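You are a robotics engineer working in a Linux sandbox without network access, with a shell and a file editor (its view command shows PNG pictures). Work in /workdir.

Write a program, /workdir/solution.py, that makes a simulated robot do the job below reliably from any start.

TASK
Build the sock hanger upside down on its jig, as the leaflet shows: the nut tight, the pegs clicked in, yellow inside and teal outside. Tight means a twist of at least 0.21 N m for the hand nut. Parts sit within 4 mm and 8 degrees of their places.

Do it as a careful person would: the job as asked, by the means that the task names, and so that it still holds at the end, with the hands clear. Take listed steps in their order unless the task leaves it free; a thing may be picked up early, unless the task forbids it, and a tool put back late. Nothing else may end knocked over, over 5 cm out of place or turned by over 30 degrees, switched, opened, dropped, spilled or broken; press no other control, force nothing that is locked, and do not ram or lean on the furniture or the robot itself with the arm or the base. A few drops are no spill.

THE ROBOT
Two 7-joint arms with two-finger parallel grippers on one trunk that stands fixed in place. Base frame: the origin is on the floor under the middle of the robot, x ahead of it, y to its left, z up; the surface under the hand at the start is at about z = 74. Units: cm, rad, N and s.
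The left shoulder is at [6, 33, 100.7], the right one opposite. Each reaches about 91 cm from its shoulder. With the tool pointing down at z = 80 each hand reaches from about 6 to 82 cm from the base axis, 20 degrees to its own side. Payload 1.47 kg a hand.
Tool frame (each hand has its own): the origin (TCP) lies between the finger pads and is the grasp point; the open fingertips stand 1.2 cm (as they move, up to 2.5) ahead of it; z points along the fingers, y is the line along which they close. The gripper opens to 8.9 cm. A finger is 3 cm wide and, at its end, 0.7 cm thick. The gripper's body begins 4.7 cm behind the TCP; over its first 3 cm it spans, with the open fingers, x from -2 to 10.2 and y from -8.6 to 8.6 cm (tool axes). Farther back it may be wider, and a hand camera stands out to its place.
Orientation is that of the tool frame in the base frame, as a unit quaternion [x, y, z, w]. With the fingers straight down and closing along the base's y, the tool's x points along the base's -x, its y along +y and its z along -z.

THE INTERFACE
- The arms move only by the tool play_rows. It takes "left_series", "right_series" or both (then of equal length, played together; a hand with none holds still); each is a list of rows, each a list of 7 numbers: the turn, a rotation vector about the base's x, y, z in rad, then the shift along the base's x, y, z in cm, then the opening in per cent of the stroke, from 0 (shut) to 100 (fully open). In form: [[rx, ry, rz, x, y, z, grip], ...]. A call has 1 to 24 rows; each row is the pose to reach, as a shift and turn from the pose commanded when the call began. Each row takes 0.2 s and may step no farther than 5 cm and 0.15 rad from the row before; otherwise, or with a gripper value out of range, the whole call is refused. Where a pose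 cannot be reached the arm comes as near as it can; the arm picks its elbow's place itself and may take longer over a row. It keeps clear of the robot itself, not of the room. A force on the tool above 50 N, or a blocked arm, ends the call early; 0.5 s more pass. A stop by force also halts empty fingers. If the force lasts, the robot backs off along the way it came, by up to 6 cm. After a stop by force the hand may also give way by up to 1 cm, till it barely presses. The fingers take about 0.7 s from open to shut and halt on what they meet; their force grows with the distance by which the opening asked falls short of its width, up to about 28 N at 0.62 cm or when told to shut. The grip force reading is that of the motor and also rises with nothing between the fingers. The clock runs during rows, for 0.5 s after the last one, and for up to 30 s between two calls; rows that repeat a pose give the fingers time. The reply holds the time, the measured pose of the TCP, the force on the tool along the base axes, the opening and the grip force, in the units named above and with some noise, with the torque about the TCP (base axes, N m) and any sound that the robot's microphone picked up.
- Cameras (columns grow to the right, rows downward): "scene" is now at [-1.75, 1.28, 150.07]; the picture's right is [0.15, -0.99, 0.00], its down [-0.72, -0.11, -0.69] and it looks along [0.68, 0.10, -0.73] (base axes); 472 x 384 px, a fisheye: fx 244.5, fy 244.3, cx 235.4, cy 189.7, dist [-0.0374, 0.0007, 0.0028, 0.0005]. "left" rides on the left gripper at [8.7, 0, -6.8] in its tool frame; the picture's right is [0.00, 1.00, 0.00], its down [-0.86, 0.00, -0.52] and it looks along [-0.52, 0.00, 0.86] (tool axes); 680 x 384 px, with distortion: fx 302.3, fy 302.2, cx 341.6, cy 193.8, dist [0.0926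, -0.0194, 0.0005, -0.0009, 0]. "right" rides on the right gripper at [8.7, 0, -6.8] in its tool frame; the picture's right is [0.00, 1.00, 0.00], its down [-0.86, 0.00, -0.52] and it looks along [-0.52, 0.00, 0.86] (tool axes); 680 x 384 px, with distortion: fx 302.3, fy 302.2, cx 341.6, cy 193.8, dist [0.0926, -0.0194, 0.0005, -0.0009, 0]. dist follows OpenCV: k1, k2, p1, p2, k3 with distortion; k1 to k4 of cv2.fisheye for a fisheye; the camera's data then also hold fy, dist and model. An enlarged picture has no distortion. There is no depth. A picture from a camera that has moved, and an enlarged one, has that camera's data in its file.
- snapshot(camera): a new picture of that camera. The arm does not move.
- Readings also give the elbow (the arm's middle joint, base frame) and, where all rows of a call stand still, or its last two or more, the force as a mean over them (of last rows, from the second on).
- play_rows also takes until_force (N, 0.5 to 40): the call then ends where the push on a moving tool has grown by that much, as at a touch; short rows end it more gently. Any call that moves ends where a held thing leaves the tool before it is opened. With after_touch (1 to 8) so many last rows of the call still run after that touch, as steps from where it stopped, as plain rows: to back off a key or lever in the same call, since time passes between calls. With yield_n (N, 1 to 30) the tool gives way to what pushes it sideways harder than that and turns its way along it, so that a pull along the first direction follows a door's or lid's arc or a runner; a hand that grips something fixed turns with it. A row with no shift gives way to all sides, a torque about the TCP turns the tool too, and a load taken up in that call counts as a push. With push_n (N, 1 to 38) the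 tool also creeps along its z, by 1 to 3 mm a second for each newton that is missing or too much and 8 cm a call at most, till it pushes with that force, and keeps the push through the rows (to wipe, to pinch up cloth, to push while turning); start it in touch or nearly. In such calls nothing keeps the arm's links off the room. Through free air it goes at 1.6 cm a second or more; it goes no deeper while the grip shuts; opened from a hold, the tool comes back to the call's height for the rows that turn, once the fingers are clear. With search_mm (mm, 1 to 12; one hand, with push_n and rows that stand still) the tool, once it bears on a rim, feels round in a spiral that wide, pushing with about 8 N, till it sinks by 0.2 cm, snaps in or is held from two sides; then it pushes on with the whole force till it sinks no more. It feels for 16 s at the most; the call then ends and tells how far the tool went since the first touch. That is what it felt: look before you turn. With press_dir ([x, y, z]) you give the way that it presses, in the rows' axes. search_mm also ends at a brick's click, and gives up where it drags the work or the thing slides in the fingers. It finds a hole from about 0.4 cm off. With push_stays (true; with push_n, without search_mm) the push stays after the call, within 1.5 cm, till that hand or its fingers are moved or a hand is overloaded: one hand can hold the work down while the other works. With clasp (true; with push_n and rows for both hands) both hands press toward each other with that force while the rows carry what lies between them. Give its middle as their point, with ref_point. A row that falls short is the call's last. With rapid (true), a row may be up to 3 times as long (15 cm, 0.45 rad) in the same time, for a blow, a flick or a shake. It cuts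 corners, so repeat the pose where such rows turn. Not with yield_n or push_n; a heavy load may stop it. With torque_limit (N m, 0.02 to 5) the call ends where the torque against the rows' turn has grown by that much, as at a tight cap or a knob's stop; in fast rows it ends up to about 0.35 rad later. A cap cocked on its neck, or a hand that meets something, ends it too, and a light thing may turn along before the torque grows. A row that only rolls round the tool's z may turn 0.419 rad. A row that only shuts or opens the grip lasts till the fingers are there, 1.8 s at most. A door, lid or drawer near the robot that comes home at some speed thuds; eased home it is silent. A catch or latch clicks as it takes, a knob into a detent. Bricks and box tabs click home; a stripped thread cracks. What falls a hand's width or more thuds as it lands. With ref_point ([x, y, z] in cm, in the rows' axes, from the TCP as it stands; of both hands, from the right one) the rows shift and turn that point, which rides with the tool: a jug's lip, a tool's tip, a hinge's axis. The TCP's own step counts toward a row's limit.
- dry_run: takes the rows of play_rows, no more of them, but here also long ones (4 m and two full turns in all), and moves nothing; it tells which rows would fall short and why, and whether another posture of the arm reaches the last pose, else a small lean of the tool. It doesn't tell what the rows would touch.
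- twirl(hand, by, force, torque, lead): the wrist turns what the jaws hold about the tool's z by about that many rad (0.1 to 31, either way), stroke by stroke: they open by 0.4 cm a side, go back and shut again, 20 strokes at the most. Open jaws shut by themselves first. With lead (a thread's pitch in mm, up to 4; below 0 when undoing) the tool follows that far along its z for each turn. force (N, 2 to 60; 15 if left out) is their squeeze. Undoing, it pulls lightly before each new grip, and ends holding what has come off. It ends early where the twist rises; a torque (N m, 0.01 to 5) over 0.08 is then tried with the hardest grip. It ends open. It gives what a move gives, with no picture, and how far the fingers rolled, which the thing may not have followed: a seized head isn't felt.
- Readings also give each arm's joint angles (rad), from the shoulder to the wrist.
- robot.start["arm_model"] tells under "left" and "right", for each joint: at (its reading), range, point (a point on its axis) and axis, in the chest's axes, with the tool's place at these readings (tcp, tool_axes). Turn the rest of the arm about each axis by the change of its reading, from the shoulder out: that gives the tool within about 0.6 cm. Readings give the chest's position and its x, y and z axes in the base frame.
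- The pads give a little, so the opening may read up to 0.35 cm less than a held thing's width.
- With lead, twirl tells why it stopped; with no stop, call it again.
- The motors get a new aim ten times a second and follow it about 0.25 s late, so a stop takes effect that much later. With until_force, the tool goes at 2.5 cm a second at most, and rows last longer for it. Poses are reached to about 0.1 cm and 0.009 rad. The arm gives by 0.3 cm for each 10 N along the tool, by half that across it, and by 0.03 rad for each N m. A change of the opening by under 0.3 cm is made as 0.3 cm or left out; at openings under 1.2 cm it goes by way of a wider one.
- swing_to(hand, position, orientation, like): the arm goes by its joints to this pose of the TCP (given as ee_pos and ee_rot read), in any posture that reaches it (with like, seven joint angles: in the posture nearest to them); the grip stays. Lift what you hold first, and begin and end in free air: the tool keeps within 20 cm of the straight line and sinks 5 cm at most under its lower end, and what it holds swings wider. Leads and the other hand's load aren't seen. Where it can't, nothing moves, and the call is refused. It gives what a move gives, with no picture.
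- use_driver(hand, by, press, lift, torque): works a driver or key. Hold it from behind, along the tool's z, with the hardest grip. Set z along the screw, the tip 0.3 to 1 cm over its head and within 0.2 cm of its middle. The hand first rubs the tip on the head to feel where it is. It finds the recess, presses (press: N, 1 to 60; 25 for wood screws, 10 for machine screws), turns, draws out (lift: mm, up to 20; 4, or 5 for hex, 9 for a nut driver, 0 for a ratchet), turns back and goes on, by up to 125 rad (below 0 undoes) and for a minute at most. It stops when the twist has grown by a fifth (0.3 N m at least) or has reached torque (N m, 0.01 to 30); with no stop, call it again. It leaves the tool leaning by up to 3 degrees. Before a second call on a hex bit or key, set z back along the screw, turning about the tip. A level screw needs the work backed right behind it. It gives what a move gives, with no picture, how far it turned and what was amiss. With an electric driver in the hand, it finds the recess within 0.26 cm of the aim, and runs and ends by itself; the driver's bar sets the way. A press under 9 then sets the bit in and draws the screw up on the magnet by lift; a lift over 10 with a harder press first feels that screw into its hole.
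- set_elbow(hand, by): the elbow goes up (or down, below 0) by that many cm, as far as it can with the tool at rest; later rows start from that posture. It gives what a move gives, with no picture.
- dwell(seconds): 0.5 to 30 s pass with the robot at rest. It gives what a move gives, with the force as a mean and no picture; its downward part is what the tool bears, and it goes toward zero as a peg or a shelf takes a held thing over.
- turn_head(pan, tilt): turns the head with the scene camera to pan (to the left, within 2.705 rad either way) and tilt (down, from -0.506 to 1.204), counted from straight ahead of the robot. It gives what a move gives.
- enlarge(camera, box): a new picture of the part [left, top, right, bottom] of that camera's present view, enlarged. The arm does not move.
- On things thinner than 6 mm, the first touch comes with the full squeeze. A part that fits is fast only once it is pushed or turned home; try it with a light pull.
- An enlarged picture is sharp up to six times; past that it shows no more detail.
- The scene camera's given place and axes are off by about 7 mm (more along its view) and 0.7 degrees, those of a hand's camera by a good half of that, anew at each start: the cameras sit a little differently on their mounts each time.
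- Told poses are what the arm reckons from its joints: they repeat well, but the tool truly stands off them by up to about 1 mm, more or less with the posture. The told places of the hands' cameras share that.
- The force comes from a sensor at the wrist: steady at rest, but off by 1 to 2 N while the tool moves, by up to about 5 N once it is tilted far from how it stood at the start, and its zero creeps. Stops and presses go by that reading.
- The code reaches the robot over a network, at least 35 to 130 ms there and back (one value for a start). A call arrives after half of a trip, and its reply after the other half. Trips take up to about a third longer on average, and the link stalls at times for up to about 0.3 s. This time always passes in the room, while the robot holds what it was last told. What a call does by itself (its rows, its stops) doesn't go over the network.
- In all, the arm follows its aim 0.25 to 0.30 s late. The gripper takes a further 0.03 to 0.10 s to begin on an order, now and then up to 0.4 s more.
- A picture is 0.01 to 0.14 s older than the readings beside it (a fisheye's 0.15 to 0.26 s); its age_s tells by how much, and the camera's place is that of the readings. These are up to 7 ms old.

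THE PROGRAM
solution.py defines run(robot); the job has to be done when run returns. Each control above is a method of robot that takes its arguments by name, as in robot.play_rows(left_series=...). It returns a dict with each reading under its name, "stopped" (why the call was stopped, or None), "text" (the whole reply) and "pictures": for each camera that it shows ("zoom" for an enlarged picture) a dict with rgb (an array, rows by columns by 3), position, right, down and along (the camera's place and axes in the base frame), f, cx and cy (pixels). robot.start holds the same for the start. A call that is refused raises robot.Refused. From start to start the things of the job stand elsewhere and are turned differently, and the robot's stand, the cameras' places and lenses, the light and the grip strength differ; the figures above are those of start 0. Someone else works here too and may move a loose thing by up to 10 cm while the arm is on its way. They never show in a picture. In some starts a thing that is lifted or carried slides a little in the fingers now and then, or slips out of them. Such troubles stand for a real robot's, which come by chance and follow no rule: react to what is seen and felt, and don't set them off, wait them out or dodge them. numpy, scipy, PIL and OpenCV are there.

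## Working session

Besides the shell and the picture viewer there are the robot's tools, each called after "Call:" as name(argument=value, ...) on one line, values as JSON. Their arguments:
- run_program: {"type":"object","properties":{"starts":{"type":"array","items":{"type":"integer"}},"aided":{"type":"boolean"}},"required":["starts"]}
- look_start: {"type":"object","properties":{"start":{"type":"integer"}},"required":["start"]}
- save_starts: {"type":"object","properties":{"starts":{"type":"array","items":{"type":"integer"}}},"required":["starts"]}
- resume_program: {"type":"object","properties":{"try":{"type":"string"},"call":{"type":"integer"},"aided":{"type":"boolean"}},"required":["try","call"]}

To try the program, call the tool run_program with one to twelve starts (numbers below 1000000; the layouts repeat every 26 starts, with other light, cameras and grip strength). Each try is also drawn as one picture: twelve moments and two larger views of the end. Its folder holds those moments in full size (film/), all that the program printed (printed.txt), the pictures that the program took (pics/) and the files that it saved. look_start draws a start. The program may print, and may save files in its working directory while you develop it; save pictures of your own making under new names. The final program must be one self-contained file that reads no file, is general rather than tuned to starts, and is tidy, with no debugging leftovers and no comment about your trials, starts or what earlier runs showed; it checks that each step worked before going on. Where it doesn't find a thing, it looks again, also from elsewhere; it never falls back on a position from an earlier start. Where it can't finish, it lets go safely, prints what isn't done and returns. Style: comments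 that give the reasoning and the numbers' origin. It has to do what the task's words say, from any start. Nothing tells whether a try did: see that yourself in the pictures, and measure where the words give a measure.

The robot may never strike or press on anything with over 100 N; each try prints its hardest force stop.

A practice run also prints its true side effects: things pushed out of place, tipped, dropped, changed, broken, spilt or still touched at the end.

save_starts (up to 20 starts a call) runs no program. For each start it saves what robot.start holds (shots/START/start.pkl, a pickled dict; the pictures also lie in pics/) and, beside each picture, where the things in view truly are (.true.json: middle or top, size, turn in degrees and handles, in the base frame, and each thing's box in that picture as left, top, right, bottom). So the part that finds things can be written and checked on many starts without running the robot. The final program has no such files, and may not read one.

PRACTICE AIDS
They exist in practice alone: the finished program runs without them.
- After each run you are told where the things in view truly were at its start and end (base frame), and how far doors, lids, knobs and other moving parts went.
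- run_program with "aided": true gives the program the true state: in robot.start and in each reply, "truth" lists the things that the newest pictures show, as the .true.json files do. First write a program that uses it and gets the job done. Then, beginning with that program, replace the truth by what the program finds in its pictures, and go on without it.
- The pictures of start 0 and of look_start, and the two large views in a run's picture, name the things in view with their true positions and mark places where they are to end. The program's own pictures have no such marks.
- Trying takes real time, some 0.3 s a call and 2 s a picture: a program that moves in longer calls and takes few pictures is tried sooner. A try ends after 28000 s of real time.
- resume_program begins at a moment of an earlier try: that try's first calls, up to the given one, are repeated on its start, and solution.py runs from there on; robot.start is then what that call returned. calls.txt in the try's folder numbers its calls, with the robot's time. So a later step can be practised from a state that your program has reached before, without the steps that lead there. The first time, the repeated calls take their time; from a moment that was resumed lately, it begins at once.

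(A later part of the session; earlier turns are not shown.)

```bash
cd /workdir && cat src/i_job.py
```

```text
# ---------------------------------------------------------------- the job
TIGHT, TIGHT_ENOUGH = 0.29, 0.25                     # N m; 0.21 is asked for, and the reading scatters by about 0.02
THREAD_PITCH, NUT_RUN = 0.2, 37.7                    # the nut runs down 1.2 cm of thread, six turns
CLICK_LIMIT = 46                                     # N; push fits take up to 45, and at 50 the arm stops and backs off
# Where to look for parts, from the jig's middle: on both sides, behind it, before it, and farther out.
LOOKOUTS = [(3, 28), (3, -28), (20, 0), (-17, 0), (21, 27), (21, -27), (-10, 44), (-10, -44), (12, 48), (12, -48), (36, 34), (36, -34), (0, 0)]
LOOKOUTS += [tuple(far * ray[:2]) for far, count in ((19, 8), (9, 3), (36, 10)) for ray in spokes(count) if far * ray[0] > -22]      # once more, from elsewhere


class Job:
    def __init__(self, robot):
        self.robot = robot
        self.hands = [Hand(robot, 'right'), Hand(robot, 'left')]
        self.bench = None
        self.shunned = []                            # tool poses at which a grasp has failed

    def other(self, hand):
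        return next(other for other in self.hands if other is not hand)

    # ---- getting about
    def park(self, hand, solids=()):
        """Takes a hand out to its own side, above everything, clear of the other hand and of the head's view."""
        if not hand.parked:
            spin = np.clip(hand.standing()[5], 1.2, 5.0)
            hand.travel(hand.pose_at([33, hand.sign * 1.0, 105, 0, 0, spin]), [*(self.bench.solids() if self.bench else []), *solids])
            hand.parked = True
            if abs(hand.joints[2]) > 0.7:
                hand.unwind()

    def go(self, hand, pose):
        self.park(self.other(hand))
        if hand.wound_up and not hand.kind:
            self.park(hand)
        hand.parked = False
        hand.travel(pose, self.bench.solids())

    def look_at(self, points, far=34):
        """A picture of these points, with what it shows taken in; None if no hand gets there."""
        hand, pose = vantage(self.bench, self.hands, points, far)
        if hand is None:
            return None
        hand.opening = 3.0
        try:
            self.go(hand, pose)
        except Trouble as trouble:
            print('No picture from there:', trouble)
            return None
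        view = hand.look()
        self.bench.scan(view)
        return view

    def look_round(self, point):
        return self.look_at(np.r_[point[:2], TABLE] + np.vstack([radius * spokes(8) for radius in (3, 7, 11)]))

    def search(self, found):
        """Follows the traces of what is missing, and looks at one stretch of the table after another, till found() holds."""
        bench, visited = self.bench, []
        lookouts = [bench.jig[:2, 3] + offset for offset in LOOKOUTS]
        while not found() and lookouts:
            point = bench.traces.pop()[:2] if bench.traces else lookouts.pop(0)
            if all(np.linalg.norm(point - other) > 3 for other in visited):
                visited.append(point)
                self.look_round(point)
        return bool(found())

    def inspect(self):
        """Looks over the hanger from above, and closer where that leaves a doubt; frees the seats that plainly have no part."""
        bench = self.bench
        doubts = [(kind, k) for kind in (PEGS.values() if bench.filled[DISC] else [BAR]) for k in sorted(bench.filled[kind])]
        points, far = carry(bench.jig, 14 * spokes(12)), 40
        for _ in range(5):
            view = self.look_at(points, far)
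            if view:
                bench.follow_hub(view)
                doubts = [doubt for doubt in doubts if not bench.confirm(view, *doubt)]
            print(' inspect', view is not None, [(kind.name, k) for kind, k in doubts], round(np.degrees(heading(bench.hub)), 1), np.degrees(bench.swing).round(1))  # DEBUG
            if not doubts:
                return
            doubts = doubts[1:] + doubts[:1]
            points, far = carry(bench.seat(*doubts[0]), doubts[0][0].face), 26

    # ---- the first look
    def survey(self):
        for hand in self.hands:
            self.park(hand)
        self.bench = bench = Bench(*self.spot_jig())
        views = []
        for hand in self.hands:
            views += [self.measure_jig(hand), self.look_round(bench.jig[:2, 3] + [3, 28 * hand.sign])]
        leaflet, shares = fit([view.behind([carry(bench.jig, barrel(JIG_RADIUS + 0.5, -JIG_THICK, 0, 48))]) for view in views if view],
                              leaflet_edges, bench.leaflet, [1.0, 1.0, 0, 0, 0, 0.04], (2.0, 0.8, 0.3))
        print('leaflet', (inverse(bench.leaflet) @ leaflet)[:2, 3].round(2), leaflet[:2, 3].round(1), round(np.degrees(heading(leaflet)), 1), shares.round(2))  # DEBUG
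        if shares.max() > 0.5:
            bench.leaflet = leaflet
        if not self.search(lambda: not bench.rack_lost):
            raise Trouble('the rack of pegs is nowhere to be seen')

    def spot_jig(self):
        """The hub and the leaflet as the head's camera sees them, with the head turned elsewhere if need be."""
        for aim in (None, (0.0, 0.8), (0.45, 0.8), (-0.45, 0.8), (0.0, 1.05), (0.0, 0.6)):
            if aim:
                self.robot.turn_head(pan=aim[0], tilt=aim[1])
            view = View(self.robot.snapshot(camera='scene')['pictures']['scene'])
            centre = spot_hub(view)
            leaflet = None if centre is None else spot_leaflet(view, centre)
            if leaflet is not None:
                return centre, leaflet
        raise Trouble('the jig and the leaflet are nowhere to be seen')

    def measure_jig(self, hand):
        """Looks down on the hub, with the bright plate behind the fingers: for this hand's camera, the jig's place and the pins."""
        bench = self.bench
        reach, bearing, z = hand.coordinates(bench.jig)[:3]
        hand.opening = STROKE
        for spin in sorted((1.0, 2.0, 3.1, 4.2, 5.2), key=lambda spin: abs(spin - hand.standing()[5])):
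            poses = [hand.pose_at([reach, bearing, z, lean * np.sin(bearing), -lean * np.cos(bearing), spin]) @ shift(z=-back)
                     for lean in (0, 0.15, 0.3, 0.45, 0.6) for back in (11, 15)]
            free = [pose for pose in poses if hand.slack(pose) > 1 and hand.room(pose[None], STROKE, bench.solids())[0] > 3]
            if not free:
                continue
            self.go(hand, free[0])
            view = hand.calibrate()
            if view is None:
                continue
            jig, shares = fit([view], rims, bench.jig, [2, 2, 0.15, 0, 0, 0], (2.0, 0.8, 0.3, 0.12))
            print('jig', hand.side, jig[:3, 3].round(2), shares.round(2))  # DEBUG
            if shares.min() > 0.4:
                hand.correct_height(view, jig[2, 3] - JIG_TOP)
                centre = np.r_[jig[:2, 3], JIG_TOP]
                bench.leaflet = shift(*centre - bench.jig[:3, 3]) @ bench.leaflet        # the head's camera errs alike for both
                bench.jig = shift(*centre)
                bench.hub = bench.jig @ turn(z=hub_heading(view, centre))
                print('heading', round(np.degrees(heading(bench.hub)), 1), (inverse(CAMERA_MOUNT) @ hand.mount)[:3, 3].round(2))  # DEBUG
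                return view
        raise Trouble(f'the {hand.side} hand gets no clear view of the hub')

    # ---- taking a part
    def plan(self, kind):
        """Parts on the jig go first, since they are in the way; a closer look may show room where a far one shows none."""
        bench = self.bench
        for _ in range(2):
            if not self.search(lambda: bench.supply(kind)):
                raise DeadEnd(f'no {kind.name} is to be seen')
            for parts in ([part for part in bench.supply(kind) if part.middle[2] > JIG_TOP], bench.supply(kind)):
                plan = parts and plan_next(bench, self.hands, parts, self.shunned)
                if plan:
                    return plan
            self.look_at(carry(bench.supply(kind)[0].pose, kind.face), 22)
        raise DeadEnd(f'no {kind.name} can be reached')

    def approach(self, kind):
        """Brings a hand to just before a part and gives the plan; the last look is from there, since a part may be moved."""
        bench, looked = self.bench, None
        for looks in itertools.count():
            plan = self.plan(kind)
            hand, ready = plan.hand, plan.grasp.tool @ shift(z=-APPROACH)
            if hand is looked and near(hand.pose, ready, 1.6, 0.2) and not hand.parked:
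                return plan
            hand.opening = plan.grasp.opening
            self.go(hand, ready)
            if looks == 5:
                return plan                          # the views disagree, so the fingers have to tell
            bench.scan(hand.look())
            looked = hand
            if all(np.linalg.norm(other.middle - plan.part.middle) > 2 for other in bench.supply(kind)):
                bench.traces.append(plan.part.middle)

    def pick(self, kind):
        """Takes a part of this kind; gives the hand, and where the part is to go."""
        bench, plan = self.bench, self.approach(kind)
        hand, part, grasp = plan[:3]
        ready = grasp.tool @ shift(z=-APPROACH)
        print('pick', kind.name, hand.side, part.middle.round(2), round(np.degrees(heading(part.pose)), 1), 'lean %.2f open %.1f cost %.1f' % (np.arccos(-grasp.tool[2, 2].clip(-1, 1)), grasp.opening, grasp.cost), 'seat', plan.target.seat, 't', hand.reply['t'])  # DEBUG
        self.shunned.append(grasp.tool)
        if abs(hand.opening - grasp.opening) > 0.05 or not near(hand.pose, ready, 0.25, 0.03):
            hand.opening = grasp.opening
            hand.move(ready, step=1.0)
        fault = self.seize(hand, plan)
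        if fault:
            if hand.holds(grasp.width):
                hand.feel(grasp.tool, 5)
            hand.take_up(None)
            hand.grip(grasp.opening)
            hand.move(ready, rest=1)
            bench.scan(hand.look())
            bench.traces.append(part.middle)
            raise Trouble(f'the {kind.name} was not taken: {fault}')
        self.shunned.pop()
        bench.take(part)
        return hand, plan.target

    @staticmethod
    def seize(hand, plan):
        """Goes down on the part, closes the fingers and draws it out; gives what went wrong, if anything."""
        grasp = plan.grasp
        if hand.feel(grasp.tool, 6):
            if distance(hand.pose, grasp.tool) > 0.35:
                return 'the fingers met something on their way'
            hand.move(shift(z=0.2) @ hand.pose)      # a fingertip has grazed the table
        hand.grip(0)
        if not hand.holds(grasp.width):
            return f'the fingers closed to {hand.width:.1f} cm'
        hand.take_up(plan.part.kind, grasp.held, grasp.width)
        for pose in plan.way_out:
            if hand.move(pose, step=0.6, until_force=8):
                return 'it is caught' if hand.holds(grasp.width) else 'it slipped out of the fingers'
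        return None

    # ---- putting it on
    def put(self, hand, target):
        """Brings what the hand holds over its place, aims by the camera, and sets it there."""
        bench, kind = self.bench, hand.kind
        for _ in range(5):
            if target is None:
                raise Trouble(f'there is no place for the {kind.name} as it lies in the fingers')
            if not near(hand.pose, shift(z=HOVER[kind]) @ target.pose @ inverse(hand.held), 2.5, 0.25):
                self.go(hand, shift(z=HOVER[kind] + 3) @ target.pose @ inverse(hand.held))
            stopped = hand.move(shift(z=HOVER[kind]) @ target.pose @ inverse(hand.held), step=0.75, rest=1, until_force=8)
            if not hand.holds(hand.span):
                raise Trouble(f'the {kind.name} slipped out of the fingers')
            if stopped:
                raise Trouble(f'the {kind.name} met something over its place')
            view = hand.look()
            self.measure_hold(hand, view)
            view = view.behind(kind.at(view.tool @ hand.held))
            if target.seat is not None:
                spin = inverse(bench.seat(kind, target.seat)) @ target.pose
                hand.correct_height(view, bench.follow_hub(view))
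                target = target._replace(pose=bench.seat(kind, target.seat) @ spin)
            if plan_put(bench, hand, kind, hand.held, [target]) is None:
                target = plan_put(bench, hand, kind, hand.held, seats(bench, kind, hand.shoulder) + useful_rests(bench, self.hands, kind))
                continue
            place = self.aim_at_socket(view, kind, target) if kind in PEGS.values() and target.seat is not None else target.pose
            goal = place @ inverse(hand.held)
            print(' aim', (shift(z=HOVER[kind]) @ goal - hand.pose)[:3, 3].round(2), turn_between(hand.pose, goal).round(3), 'hub', bench.hub[:2, 3].round(2), round(np.degrees(heading(bench.hub)), 1), 'sag %.2f' % hand.sag)  # DEBUG
            if not near(hand.pose, shift(z=HOVER[kind]) @ goal, 1.0, 0.1):
                continue
            if self.set_down(hand, goal, target):
                return target
            hand.move(shift(z=HOVER[kind]) @ goal, step=0.6)
        raise Trouble(f'the {kind.name} does not go on')

    def measure_hold(self, hand, view):
        """How the part lies in the fingers: the pads fix it sideways, but it may slide and turn between them.

        Only a bar is long enough to show a millimetre of depth or a degree of tilt, so for the other parts
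        those are taken to be as they were picked, unless they have plainly changed.
        """
        kind, pads, spans = hand.kind, view.tool @ shift(z=tip_ahead(hand.width) - 0.6), (0.6, 0.25, 0.1)
        expected = view.tool @ hand.held
        pose, shares = fit([view], kind.edges, expected, [0.4, 0.03, 0.25, 0.015, 0.08, 0.015], spans, pads)
        change = inverse(pads) @ pose @ inverse(expected) @ pads
        print(' hold', change[:3, 3].round(2), turn_between(np.eye(4), change).round(3), shares.round(2), looks_like(view, kind, pose), hand.width)  # DEBUG
        if kind is not BAR and abs(change[2, 3]) < 0.2 and abs(change[0, 2]) < 0.05:
            pose, shares = fit([view], kind.edges, expected, [0.3, 0.03, 0.04, 0.01, 0.01, 0.01], spans, pads)
            change = inverse(pads) @ pose @ inverse(expected) @ pads  # DEBUG
            print(' hold2', change[:3, 3].round(2), turn_between(np.eye(4), change).round(3), shares.round(2))  # DEBUG
        if shares[0] > 0.4:
            hand.take_up(kind, inverse(view.tool) @ pose, hand.span)

    def aim_at_socket(self, view, kind, target):
        """The peg's place by the socket's own ring and its bar's edges; a bar has a degree of play between the ribs."""
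        bar, ring = self.bench.seat(BAR, target.seat), RINGS[kind.tint]
        view = view.behind(self.bench.hanger_pieces(DISC, NUT, *PEGS.values()))

        def edges(view, pose):
            outline = BAR.outline(view, pose)
            return [ring, outline.only(abs(outline.points[:, 0] - SOCKET[kind.tint]) < 3)]

        pose, shares = fit([view], edges, bar, [0.2, 0.3, 0, 0, 0, 0.01], (0.4, 0.2, 0.1), bar @ shift(SOCKET[kind.tint]))
        print(' socket', (inverse(target.pose) @ pose @ inverse(bar) @ target.pose)[:3, 3].round(2), shares.round(2))  # DEBUG
        if shares.max() < 0.4 and view.shows(carry(bar, ring.points)).mean() > 0.5:
            raise Trouble('the socket is not where it should be')
        return pose @ inverse(bar) @ target.pose if shares.max() > 0.4 else target.pose

    def set_down(self, hand, goal, target):
        """Lowers the held part till the tool is at the goal; tells whether it got there."""
        kind, seated = hand.kind, target.seat is not None
        # How far over its place the part can first touch: a bar the pin's top, the disc and the nut the stud's, a peg the hole's rim.
        free = {BAR: PIN_HEIGHT * seated, DISC: (STUD_HEIGHT - BAR_HEIGHT) * seated,
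                NUT: (STUD_HEIGHT - BAR_HEIGHT - DISC_HEIGHT) * seated}.get(kind, PEG_PLUG * (target.pose[2, 2] > 0.9))
        hand.move(shift(z=max(free, 0.7) + 0.5) @ goal, step=1.0)
        zero, hand.clicked = hand.force, False
        hand.feel(shift(z=-0.15 if free else -0.6) @ goal, 3, step=0.25)

        def above():
            return hand.pose[2, 3] - goal[2, 3]

        print(' down %.2f' % above(), hand.force, hand.reply.get('heard'))  # DEBUG
        if not hand.holds(hand.span) or above() > max(free, 0.7) + 0.4:
            return False
        if seated and kind in PEGS.values():
            return self.click_in(hand, goal, zero)
        if seated and kind is NUT:
            return above() < free - 0.2              # it sinks 0.4 cm over the stud's tip before the thread takes it
        if above() > 0.25 and free:
            hand.play([hand.pose] * 2, push_n=6, search_mm=4, press_dir=[0, 0, -1])
            print(' search %.2f' % above(), hand.reply.get(f'the {hand.side} tool went since the first touch'), (hand.reply['stopped'] or '')[28:90])  # DEBUG
        return (above() < 0.25 or not free) and hand.holds(hand.span)

    def click_in(self, hand, goal, zero):
        """Presses a peg that touches its socket home; if it does not click, it is left free of the socket.

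        The plug enters 0.3 cm before the catch holds it up, so under a firm push the depth tells the socket from its rim.
        """
        aside = np.zeros(2)

        def above():
            return hand.pose[2, 3] - goal[2, 3]

        def push_to(force):
            """Arm and pads give by 0.3 to 0.5 cm for 10 N and creep sideways; each step aims anew, and yields to a side load."""
            clicked = hand.clicked
            for _ in range(10):
                load = hand.force - zero
                if abs(force - load[2]) < 2.5 or hand.clicked != clicked or above() < -1.2 and force > load[2]:
                    break
                aside[:] = np.clip(aside + 0.012 * load[:2], -0.25, 0.25)
                depth = np.clip((0.05 if force < 30 else 0.032) * (force - load[2]), -1.0, 0.7 if load[2] < 5 else 0.45)
                hand.play([shift(*aside, above() - depth * part) @ goal for part in (0.5, 1, 1, 1)])
                print('  push %.2f' % above(), (hand.force - zero).round(1), (hand.pose - goal)[:2, 3].round(2), hand.reply.get('heard') or '', hand.reply['stopped'] or '')  # DEBUG

        for searched in (False, True):
            if searched:
                hand.play([hand.pose] * 2, push_n=10, search_mm=3, press_dir=[0, 0, -1])
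                print(' search %.2f' % above(), hand.force, hand.reply.get(f'the {hand.side} tool went since the first touch'), (hand.reply['stopped'] or '')[28:90])  # DEBUG
                aside[:] = (hand.pose - goal)[:2, 3] / 2
            for force in (19, CLICK_LIMIT):
                if not hand.clicked and (force < CLICK_LIMIT or above() < 0.65):
                    push_to(force)
            push_to(3)
            if hand.clicked:
                return True
        # A plug that sticks in the socket would lift the whole hanger out of the jig, so the way up is felt.
        push_to(0)
        if hand.feel(shift(*aside, PEG_PLUG + 0.7) @ goal, 2, step=0.25):
            hand.feel(shift(*aside, 0) @ goal, 3, step=0.25)
            self.release(hand)
            raise DeadEnd('a peg sticks in its socket without a click')
        return False

    def release(self, hand):
        if not hand.opening:
            hand.grip(hand.span + 1.2)
        hand.take_up(None)
        hand.move(shift(z=6) @ hand.pose, step=1.5, rest=1)

    def place(self, hand, target):
        """Puts what the hand holds on its seat, or on a resting place, and checks that it is there."""
        bench, kind = self.bench, hand.kind
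        target = self.put(hand, target)
        if kind is NUT and target.seat is not None:
            self.screw_on(hand)
        self.release(hand)
        view = hand.look()
        if target.seat is None:
            bench.lay(Part(kind, target.pose))
            bench.traces.append(target.pose[:3, 3])
            bench.scan(view)
            return
        bench.filled[kind].add(target.seat)
        hand.correct_height(view, bench.follow_hub(view))
        print(' after', looks_like(view, kind, bench.seat(kind, target.seat)), bench.hub[:2, 3].round(2), round(np.degrees(heading(bench.hub)), 1), 'sag %.2f' % hand.sag, 'swing', np.degrees(bench.swing).round(1))  # DEBUG
        if not looks_like(view, kind, bench.seat(kind, target.seat)):
            view = self.look_at(carry(bench.seat(kind, target.seat), kind.face), 26)
            if view:
                bench.follow_hub(view)
                bench.confirm(view, kind, target.seat)
        if target.seat not in bench.filled[kind]:
            raise Trouble(f'the {kind.name} did not stay on')

    def tidy(self):
        """After a trouble: lays down a part that is still held, to be taken anew, and notes where one was lost."""
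        bench = self.bench
        for hand in self.hands:
            for _ in range(3):
                if hand.kind and hand.holds(hand.span):
                    with contextlib.suppress(Trouble):
                        hand.feel(shift(z=3) @ hand.pose, 5)
                        targets = rests(bench, hand.kind) + clearings(bench, hand.kind, hand.pose @ hand.held)
                        self.place(hand, plan_put(bench, hand, hand.kind, hand.held, targets))
            if hand.kind:
                bench.traces.append((hand.pose @ hand.held)[:3, 3])
                with contextlib.suppress(Trouble):
                    if hand.holds(hand.span):        # no place would do, so it goes down on whatever is beneath
                        hand.feel(shift(z=TABLE - hand.pose[2, 3]) @ hand.pose, 3)
                        self.release(hand)
                hand.take_up(None)

    # ---- the nut
    def steady(self, hand):
        """The hub would spin with the nut, so this hand holds the end of a bar, leaning out of the turning hand's way."""
        bench, centre = self.bench, self.bench.jig[:3, 3]
        turning = [Drum(centre, 12, JIG_TOP + 10.3, JIG_TOP + 45), Drum(centre, 7.5, JIG_TOP + 3.3, JIG_TOP + 10.3)]
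        ways = []
        for bar in bench.fitted(BAR):
            grasp = grasps(bar, 2.6)
            slack = np.minimum(hand.slack(grasp.tool), hand.slack(grasp.tool @ shift(z=-APPROACH)))
            side = unit(bar.middle - centre) @ unit(hand.shoulder - self.other(hand).shoulder)
            ways += [(grasp.cost[k] - 2 * side, bar, grasp.tool[k]) for k in np.flatnonzero((slack > 2) & (abs(grasp.opening - 2.9) < 0.01))]
        for _, bar, tool in sorted(ways, key=lambda way: way[0]):
            path = tool @ shifts(np.linspace(-APPROACH, 0, 3)[:, None] * UP)
            if hand.room(path, 2.9, bench.solids(but=bar)).min() > 0 and hand.room(path, 2.9, turning).min() > 0.5:
                hand.opening, hand.parked = 2.9, False
                hand.travel(path[0], bench.solids() + turning)
                blocked = hand.feel(tool, 5)
                if not blocked:
                    hand.grip(0)
                if blocked or not hand.holds(BAR_WIDTH):
                    hand.grip(2.9)
                    hand.move(path[0])
                    raise Trouble('the hanger could not be held')
                return path[0], turning
        raise Trouble('no bar can be held')

    def screw_on(self, hand):
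        """Screws the nut tight while the other hand holds the hanger."""
        other = self.other(hand)
        back, turning = self.steady(other)
        try:
            self.tighten(hand)
        finally:
            other.grip(2.9)
            other.move(back)
            self.park(other, turning)

    def tighten(self, hand):
        """Runs the nut down stroke by stroke, following the thread, and tightens it by the wrist's torque reading."""
        axis = shift(*(hand.pose @ hand.held)[:2, 3], hand.pose[2, 3])
        first, last = 5.4, 0.9                       # the spins between which the last joint turns freely

        def roll(to, step, lead, **options):
            """Rolls the tool to a spin, going down by lead for each turn; gives how far it turned."""
            start = hand.posture(hand.pose)[1]
            angles = np.linspace(0, start - to, int(np.ceil(abs(start - to) / step)) + 1)[1:]
            hand.play([hand.pose @ shift(z=lead * angle / (2 * np.pi)) @ turn(z=angle) for angle in angles], **options)
            angle = start - hand.posture(hand.pose)[1]
            axis[2, 3] -= lead * angle / (2 * np.pi)
            return angle

        def regrip(spin):
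            """Takes the nut anew at this spin, upright over the stud; gives the torque's zero."""
            hand.grip(NUT_WIDTH + 1.0)
            roll(spin, 0.39, 0)
            hand.move(axis @ turn(z=heading(hand.pose @ FINGERS_DOWN)) @ FINGERS_DOWN)
            zero = hand.twist
            hand.grip(0)
            if not hand.holds(NUT_WIDTH - 0.1):
                raise Trouble('the nut is not on the stud')
            return zero

        def twist_to(torque):
            """The seated nut takes about 1.5 N m for each rad, but the pads may roll over a lobe before they bite again.

            Gives the highest twist; gives up if the nut turns on without that rise.
            """
            zero, peak = regrip(first), 0.0
            for step in range(40):
                hand.play([hand.pose @ turn(z=np.clip((torque + 0.02 - peak) / 1.5, 0.035, 0.08))] * 3)
                peak = max(peak, hand.twist - zero)
                print(' twist', hand.twist - zero, zero, round(hand.posture(hand.pose)[1], 3), hand.reply.get('heard'))  # DEBUG
                if peak >= torque or step > 4 and peak < 0.06:
                    break
            return peak

        turned = 0.0
        for _ in range(20):
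            # A stop takes effect 0.3 s late, so the last turns are slow.
            regrip(first)
            turned += roll(last, 0.39 if turned < NUT_RUN - 11 else 0.14, THREAD_PITCH, torque_limit=0.08)
            print(' stroke %.1f z %.2f' % (turned, hand.pose[2, 3]), hand.force, hand.reply[hand.side + '_ft_torque'], hand.width, round(hand.joints[6], 2), (hand.reply['stopped'] or '')[28:70])  # DEBUG
            seated = turned > NUT_RUN - 8
            twist = twist_to(TIGHT if seated else 0.15) if hand.reply['stopped'] else 0.0
            if seated and twist >= TIGHT_ENOUGH:
                hand.grip(NUT_WIDTH + 1.2)
                return
            if not seated and twist >= 0.15:
                break
        # It binds before it is down, or never comes down: it goes off again, to be set on anew.
        turned = min(turned, NUT_RUN) + 2 * np.pi
        while turned > 0:
            regrip(last)
            turned += min(roll(first, 0.39, THREAD_PITCH * (turned > 2 * np.pi)), -1.0)
        if hand.feel(shift(z=HOVER[NUT]) @ hand.pose, 2):
            self.release(hand)
            raise DeadEnd('the nut is stuck on the stud')
        raise Trouble('the nut did not run down the thread')

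    # ---- the whole
    def assemble(self):
        """Fits part after part in the leaflet's order; a part may go by a resting place, and a few tries may fail."""
        bench, troubles = self.bench, 0
        for _ in range(3 * sum(NEEDED.values())):
            kind = next((kind for kind in NEEDED if bench.lacking(kind)), None)
            if kind is None:
                return
            try:
                self.place(*self.pick(kind))
                if not bench.lacking(kind) and NEEDED[kind] > 1:
                    self.inspect()
            except Trouble as trouble:
                troubles += 1
                if isinstance(trouble, DeadEnd) or troubles > 12:
                    raise
                print('Trouble:', trouble)
                self.tidy()
                self.inspect()
                self.search(lambda: len(bench.supply(kind)) >= bench.lacking(kind))
        raise DeadEnd('it took too many tries')

    def build(self):
        try:
            self.survey()
            self.assemble()
            print('The sock hanger is built.')
        except Exception as trouble:                 # whatever it is, the hands still have to let go and draw back
            print(__import__('traceback').format_exc()[-900:])  # DEBUG
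            self.tidy()
            lacking = {kind.name: self.bench.lacking(kind) if self.bench else count for kind, count in NEEDED.items()}
            print(f'Not finished: {trouble}. Still to be fitted:', ', '.join(f'{count} x {name}' for name, count in lacking.items() if count))
        for hand in self.hands:
            with contextlib.suppress(Trouble):
                self.park(hand)


def run(robot):
    Job(robot).build()
```

```bash
cd /workdir && cat src/a_head.py src/b_view.py
```

```text
"""Builds the sock hanger upside down on its jig: six arms, the locking disc, the hand nut, the yellow and the teal pegs.

Lengths are cm, angles rad, forces N; poses are 4x4 matrices in the base frame unless a name says otherwise.
The hanger's arms are called bars here, to tell them from the robot's arms.
"""
import contextlib
import copy
import functools
import itertools
from collections import namedtuple

import cv2
import numpy as np
from scipy.ndimage import gaussian_filter1d, map_coordinates
from scipy.spatial.transform import Rotation

# ---------------------------------------------------------------- sizes of the kit, measured in its pictures and by touch
TABLE = 74.0
JIG_TOP, JIG_RADIUS, JIG_THICK = 81.68, 15.5, 1.35
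JIG_LEG = (11.2, 9.95, 1.55)                         # half its length, how far it stands to the side, half its thickness
HUB_RADIUS = 4.68                                    # of the jig's opening; the hub lies flush in it and can spin
PIN_CIRCLE, PIN_HEIGHT = 2.7, 1.25
RIB_END, RIB_HEIGHT = 4.6, 1.0
STUD_HEIGHT = 4.65
# A bar's frame: origin on its upper face over the pin's hole, x toward the sockets.
BAR_FROM, BAR_TO, BAR_WIDTH, BAR_HEIGHT = -0.65, 13.05, 1.2, 1.4
SOCKET = {'yellow': 5.8, 'teal': 11.8}
PIN_HOLE_RADIUS, SOCKET_RADIUS, RING_RADIUS = 0.385, 0.3, 0.52
# The disc's and the nut's frames: origin in the middle of the upper face.
DISC_RADIUS, DISC_PLATE, DISC_HEIGHT, BOSS_RADIUS, DISC_BORE = 4.4, 0.4, 1.6, 1.5, 0.55
NUT_RADIUS, NUT_WIDTH, NUT_HEIGHT, NUT_BORE = 1.57, 3.3, 1.4, 0.52       # the radius is the mean, the width is over its lobes
# A peg's frame: origin at the stem's tip, z up the peg, x across its two levers.
PEG_HEIGHT, PEG_THICK, PEG_PLUG = 7.3, 1.2, 0.8
PEG_IN_RACK = TABLE + 0.7
RACK_PITCH, RACK_SIZE = (4.5, 4.2), (12.8, 15.8, 1.5)
# The leaflet's frame: origin in the middle of its front foot, x toward its back.
LEAFLET_WIDTH, LEAFLET_HEIGHT, LEAFLET_SETBACK, LEAFLET_DEPTH = 42.0, 26.6, 14.1, 19.0

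# ---------------------------------------------------------------- the robot, from its description and its arm model
STROKE = 8.9
UPPER_ARM, FOREARM, WRIST_OFFSET, WRIST_TO_TCP = 29.77, 35.12, 7.6, 24.68
FINGERS_DOWN = np.diag([-1.0, 1.0, -1.0, 1.0])
CAMERA_MOUNT = np.array([[0, -0.8559, -0.5171, 8.7], [1, 0, 0, 0], [0, -0.5171, 0.8559, -6.84], [0, 0, 0, 1]])
UP = np.array([0.0, 0.0, 1.0])


class Trouble(Exception):
    """A step did not work out; the caller tidies up, looks again and tries anew."""


class DeadEnd(Trouble):
    """A trouble that another try would not mend."""


# ---------------------------------------------------------------- poses
def shift(x=0.0, y=0.0, z=0.0):
    pose = np.eye(4)
    pose[:3, 3] = x, y, z
    return pose


def turn(x=0.0, y=0.0, z=0.0):
    pose = np.eye(4)
    pose[:3, :3] = Rotation.from_rotvec([x, y, z]).as_matrix()
    return pose


def nudge(six):
    """A small change of pose: a shift, then a turn."""
    return shift(*six[:3]) @ turn(*six[3:6])


def shifts(offsets):
    poses = np.tile(np.eye(4), (len(offsets), 1, 1))
    poses[:, :3, 3] = offsets
    return poses


def turns(vectors):
    poses = np.tile(np.eye(4), (len(vectors), 1, 1))
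    poses[:, :3, :3] = Rotation.from_rotvec(vectors).as_matrix()
    return poses


def inverse(pose):
    return np.linalg.inv(pose)


def carry(pose, points):
    """Points given in a pose's frame, in the frame that the pose is given in; takes stacks of poses too."""
    return np.asarray(points, float) @ np.swapaxes(pose[..., :3, :3], -1, -2) + pose[..., None, :3, 3]


def unit(vectors):
    return vectors / np.maximum(np.linalg.norm(vectors, axis=-1, keepdims=True), 1e-9)


def heading(pose):
    return np.arctan2(pose[1, 0], pose[0, 0])


def nearest_turn(angle, to, period=2 * np.pi):
    return to + (angle - to + period / 2) % period - period / 2


def turn_between(start, end):
    return Rotation.from_matrix(end[:3, :3] @ start[:3, :3].T).as_rotvec()


def distance(a, b):
    return float(np.linalg.norm(a[:3, 3] - b[:3, 3]))


def near(a, b, shift_within, turn_within):
    return distance(a, b) < shift_within and np.linalg.norm(turn_between(a, b)) < turn_within


def spokes(count):
    angles = np.arange(count) * 2 * np.pi / count
    return np.stack([np.cos(angles), np.sin(angles), np.zeros(count)], 1)


def grid(*axes):
    return np.array(list(itertools.product(*axes)), float)


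def sheet(middle, half, cell):
    """A level square of points round middle: x grows with the row, y with the column."""
    steps = cell * np.arange(-round(half / cell), round(half / cell) + 1)
    return np.asarray(middle, float) + np.stack(np.meshgrid(steps, steps, [0.0], indexing='ij'), -1)[:, :, 0]


def line(start, end, spacing=1.0):
    start, end = np.asarray(start, float), np.asarray(end, float)
    return np.linspace(start, end, int(np.ceil(np.linalg.norm(end - start) / spacing)) + 1)


# ---------------------------------------------------------------- pictures
class View:
    """A picture and the camera that took it; a hand's picture also keeps the tool's pose."""

    def __init__(self, picture, tool=None, mount=None, opening=STROKE):
        self.rgb = np.asarray(picture['rgb'], np.float32)
        self.logs = np.moveaxis(np.log(self.rgb + 10), -1, 0).copy()
        self.channels = {}
        self.focal = np.array([picture['f'], picture.get('fy', picture['f'])], float)
        self.centre = np.array([picture['cx'], picture['cy']], float)
        self.fisheye = picture.get('model') == 'fisheye'
        self.dist = np.array(picture.get('dist', np.zeros(5)), float)
        self.pose = np.eye(4)
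        self.pose[:3, :3] = Rotation.from_matrix(np.column_stack([picture[k] for k in ('right', 'down', 'along')])).as_matrix()
        self.pose[:3, 3] = picture['position']
        self.tool, self.hidden = None, np.zeros(self.rgb.shape[:2], np.float32)
        if tool is not None:
            # The camera's axes are told to more digits than the tool's, and they ride with it.
            self.tool = self.pose @ inverse(CAMERA_MOUNT)
            self.tool[:3, 3] = tool[:3, 3]
            self.pose = self.tool @ mount
            self.hidden = self.cover([carry(self.tool, piece) for piece in finger_pieces(opening)])

    @property
    def eye(self):
        return self.pose[:3, 3]

    def project(self, points, camera=None):
        """Pixels of points; far outside the picture for what lies behind or beside the lens."""
        camera = self.pose if camera is None else camera
        local = (np.asarray(points, float) - camera[:3, 3]) @ camera[:3, :3]
        flat = local[..., :2] / np.maximum(local[..., 2:], 1e-3)
        square = np.maximum((flat ** 2).sum(-1, keepdims=True), 1e-12)
        if self.fisheye:
            angle = np.arctan(np.sqrt(square))
            bent = flat * angle * np.polyval([*self.dist[::-1], 1.0], angle ** 2) / np.sqrt(square)
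        else:
            k1, k2, p1, p2, k3 = self.dist
            square = np.minimum(square, 3.0)         # the lens polynomial folds back beyond the picture's corners
            x, y = flat[..., :1], flat[..., 1:]
            bent = flat * (1 + k1 * square + k2 * square ** 2 + k3 * square ** 3) + np.concatenate(
                [2 * p1 * x * y + p2 * (square + 2 * x * x), p1 * (square + 2 * y * y) + 2 * p2 * x * y], -1)
        return np.where(local[..., 2:] > 0.1, bent * self.focal + self.centre, -1e4)

    def inside(self, pixels, border=1.0):
        height, width = self.rgb.shape[:2]
        return ((pixels >= border) & (pixels <= [width - 1 - border, height - 1 - border])).all(-1)

    def shows(self, points):
        """Which points are in the picture and not hidden."""
        pixels = self.project(points)
        return self.inside(pixels, 2) & (self.sample(self.hidden, pixels) == 0)

    def cover(self, pieces):
        """A mask of the picture: 1 where these convex pieces lie, each given by its corners."""
        mask = np.zeros(self.rgb.shape[:2], np.float32)
        for piece in pieces:
            # Lines between all corners are drawn in short steps, since the lens bends them and some pass behind it.
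            pairs = piece[np.array(list(itertools.combinations(range(len(piece)), 2)))] if len(piece) <= 8 else piece[:, None]
            points = np.linspace(pairs[:, 0], pairs[:, -1], 25 if len(piece) <= 8 else 1).reshape(-1, 3)
            pixels = self.project(points[(points - self.eye) @ self.pose[:3, 2] > 1.0])
            if len(pixels) > 2:
                cv2.fillConvexPoly(mask, cv2.convexHull(np.clip(pixels, -2e4, 2e4).round().astype(np.int32)), 1.0)
        return mask

    def behind(self, pieces, border=2):
        """The same picture, with what lies behind these pieces counted as hidden, as what is behind the fingers is."""
        view = copy.copy(self)
        view.hidden = np.maximum(self.hidden, cv2.dilate(self.cover(pieces), np.ones((2 * border + 1,) * 2)))
        return view

    def tint(self, name):
        """From 0 to 1, how much each pixel has this colour; by ratios to green, which shade leaves alone.

        Glare draws every colour toward grey, so the borders lie close to those of the wood and the table.
        """
        red, green, blue = self.logs
        warm, cool = red - green, blue - green
        margins = {'blue': lambda: np.minimum(cool - 0.2, cool - warm - 0.45) / 0.15,
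                   'red': lambda: (warm + 0.75 * cool - 0.3) / 0.2,
                   'yellow': lambda: (-cool - 1.3 * abs(warm - 0.05) - 0.6) / 0.2,
                   'teal': lambda: np.minimum(-warm - 0.42, 0.18 - cool) / 0.2,
                   'wood': lambda: np.minimum(np.minimum(warm - 0.04, 0.7 - warm) / 0.06, np.minimum(-cool - 0.2, cool + 1.1) / 0.1),
                   'table': lambda: np.minimum(np.minimum(-warm - 0.04, warm + 0.5) / 0.08, (0.15 - cool) / 0.1)}
        if name not in self.channels:
            self.channels[name] = np.clip(0.5 + margins[name](), 0, 1)
        return self.channels[name]

    def mixed(self, mix):
        if mix not in self.channels:
            self.channels[mix] = self.rgb @ np.float32(mix)
        return self.channels[mix]

    @staticmethod
    def sample(channel, pixels):
        return map_coordinates(channel, [pixels[..., 1], pixels[..., 0]], order=1, mode='constant')

    def read(self, channel, points):
        return self.sample(channel, self.project(points))

    def plan(self, channel, points):
        """A channel laid out on a level grid of points, and where the picture shows them."""
        pixels = self.project(points).astype(np.float32)
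        shown = self.inside(pixels) & (cv2.remap(self.hidden, pixels, None, cv2.INTER_LINEAR) == 0)
        return cv2.remap(channel, pixels, None, cv2.INTER_LINEAR), shown


class Edge:
    """Sample points on an edge of a part; going outward over it, the given mix of red, green and blue rises."""

    def __init__(self, points, along, outward, mix):
        self.points = np.asarray(points, float)
        self.along = np.broadcast_to(along, self.points.shape)
        self.outward = np.broadcast_to(outward, self.points.shape)
        self.mix = tuple(mix)

    @classmethod
    def circle(cls, centre, radius, mix, count=48):
        rays = spokes(count)
        return cls(np.asarray(centre) + radius * rays, np.cross(UP, rays), rays, mix)

    @classmethod
    def straight(cls, start, end, outward, mix, spacing=0.2):
        return cls(line(start, end, spacing), unit(np.subtract(end, start, dtype=float)), outward, mix)

    def only(self, keep):
        return Edge(self.points[keep], self.along[keep], self.outward[keep], self.mix)

    def moved(self, pose):
        return Edge(carry(pose, self.points), self.along @ pose[:3, :3].T, self.outward @ pose[:3, :3].T, self.mix)

    def find(self, view, pose, span, least=12.0):
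        """Searches across the edge, span cm either way, for a step of at least so many grey levels.

        Gives the model points that have one, the pixels where it is, the normals there, and cm per pixel.
        """
        points = carry(pose, self.points)
        pixels = view.project(points)
        along = unit(view.project(carry(pose, self.points + 0.02 * self.along)) - pixels)
        normals = along[:, ::-1] * [1, -1]
        outward = view.project(carry(pose, self.points + 0.02 * self.outward)) - pixels
        normals = normals * np.sign((outward * normals).sum(1))[:, None]
        scale = np.linalg.norm(points - view.eye, axis=1) / view.focal[0]
        reach = max(3.0, span / np.median(scale)) if len(scale) else 3.0
        steps = np.arange(-reach - 2, reach + 2.01, 0.5)
        track = pixels[:, None] + normals[:, None] * steps[:, None]
        profile = view.sample(view.mixed(self.mix), np.clip(track, 0, np.array(view.rgb.shape[1::-1]) - 1))
        slope = 8 * gaussian_filter1d(profile, 2.0, axis=1, order=1)          # about the height of a sharp step
        best = slope.argmax(1)
        rows, peak = np.arange(len(best)), np.clip(best, 1, len(steps) - 2)
        before, top, after = slope[rows, peak - 1], slope[rows, peak], slope[rows, peak + 1]
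        offset = steps[peak] + 0.25 * (before - after) / np.minimum(before - 2 * top + after, -1e-6)
        found = pixels + normals * offset[:, None]
        good = view.shows(points) & view.inside(found, 2) & (top > least) & (abs(offset) < reach + 1)
        return self.points[good], found[good], normals[good], scale[good]


def solve(misses, values, spread, noise):
    """Robust Gauss-Newton. spread is each unknown's prior about zero; misses much larger than noise count for little."""
    values, count = np.array(values, float), len(spread)
    for _ in range(6):
        miss = misses(values)
        slopes = np.column_stack([(misses(values + 1e-4 * np.eye(count)[k]) - miss) / 1e-4 for k in range(count)])
        weights = 1 / (noise ** 2 + miss ** 2) / 6    # neighbouring samples share their errors, so six count as one
        prior = np.diag(1 / np.square(spread))
        values -= np.linalg.solve(slopes.T @ (slopes * weights[:, None]) + prior, slopes.T @ (weights * miss) + prior @ values)
    return values


def fit(views, edges, pose, spread, spans, frame=None):
    """Moves a thing's pose till its edges lie on those in the pictures; edges(view, pose) lists what a view can show.

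    spread is the shift and turn to be expected in the given frame, by default along the base's axes at the pose.
    Gives the pose, and for each kind of edge that is in view the share of its samples that lie on a step.
    """
    frame = shift(*pose[:3, 3]) if frame is None else frame
    local, six = inverse(frame) @ pose, np.zeros(6)
    for span in spans:
        seen, place = [], frame @ nudge(six) @ local
        for view in views:
            for index, edge in enumerate(edges(view, place)):
                seen.append((view, index, view.shows(carry(place, edge.points)).sum(), *edge.find(view, place, span)))
        if sum(len(item[3]) for item in seen) < 10:
            return pose, np.zeros(1)

        def misses(values):
            moved = frame @ nudge(values) @ local
            return [((view.project(carry(moved, points)) - found) * normals).sum(1) * scale
                    for view, _, _, points, found, normals, scale in seen]

        six = solve(lambda values: np.concatenate(misses(values)), six, np.maximum(spread, 1e-5), span / 4)
    kinds = [item[1] for item in seen]
    wanted = np.bincount(kinds, [item[2] for item in seen])
    met = np.bincount(kinds, [(abs(miss) < max(span, 0.12)).sum() for miss in misses(six)])
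    return frame @ nudge(six) @ local, (met / np.maximum(wanted, 1))[wanted >= min(8, wanted.max())]
```

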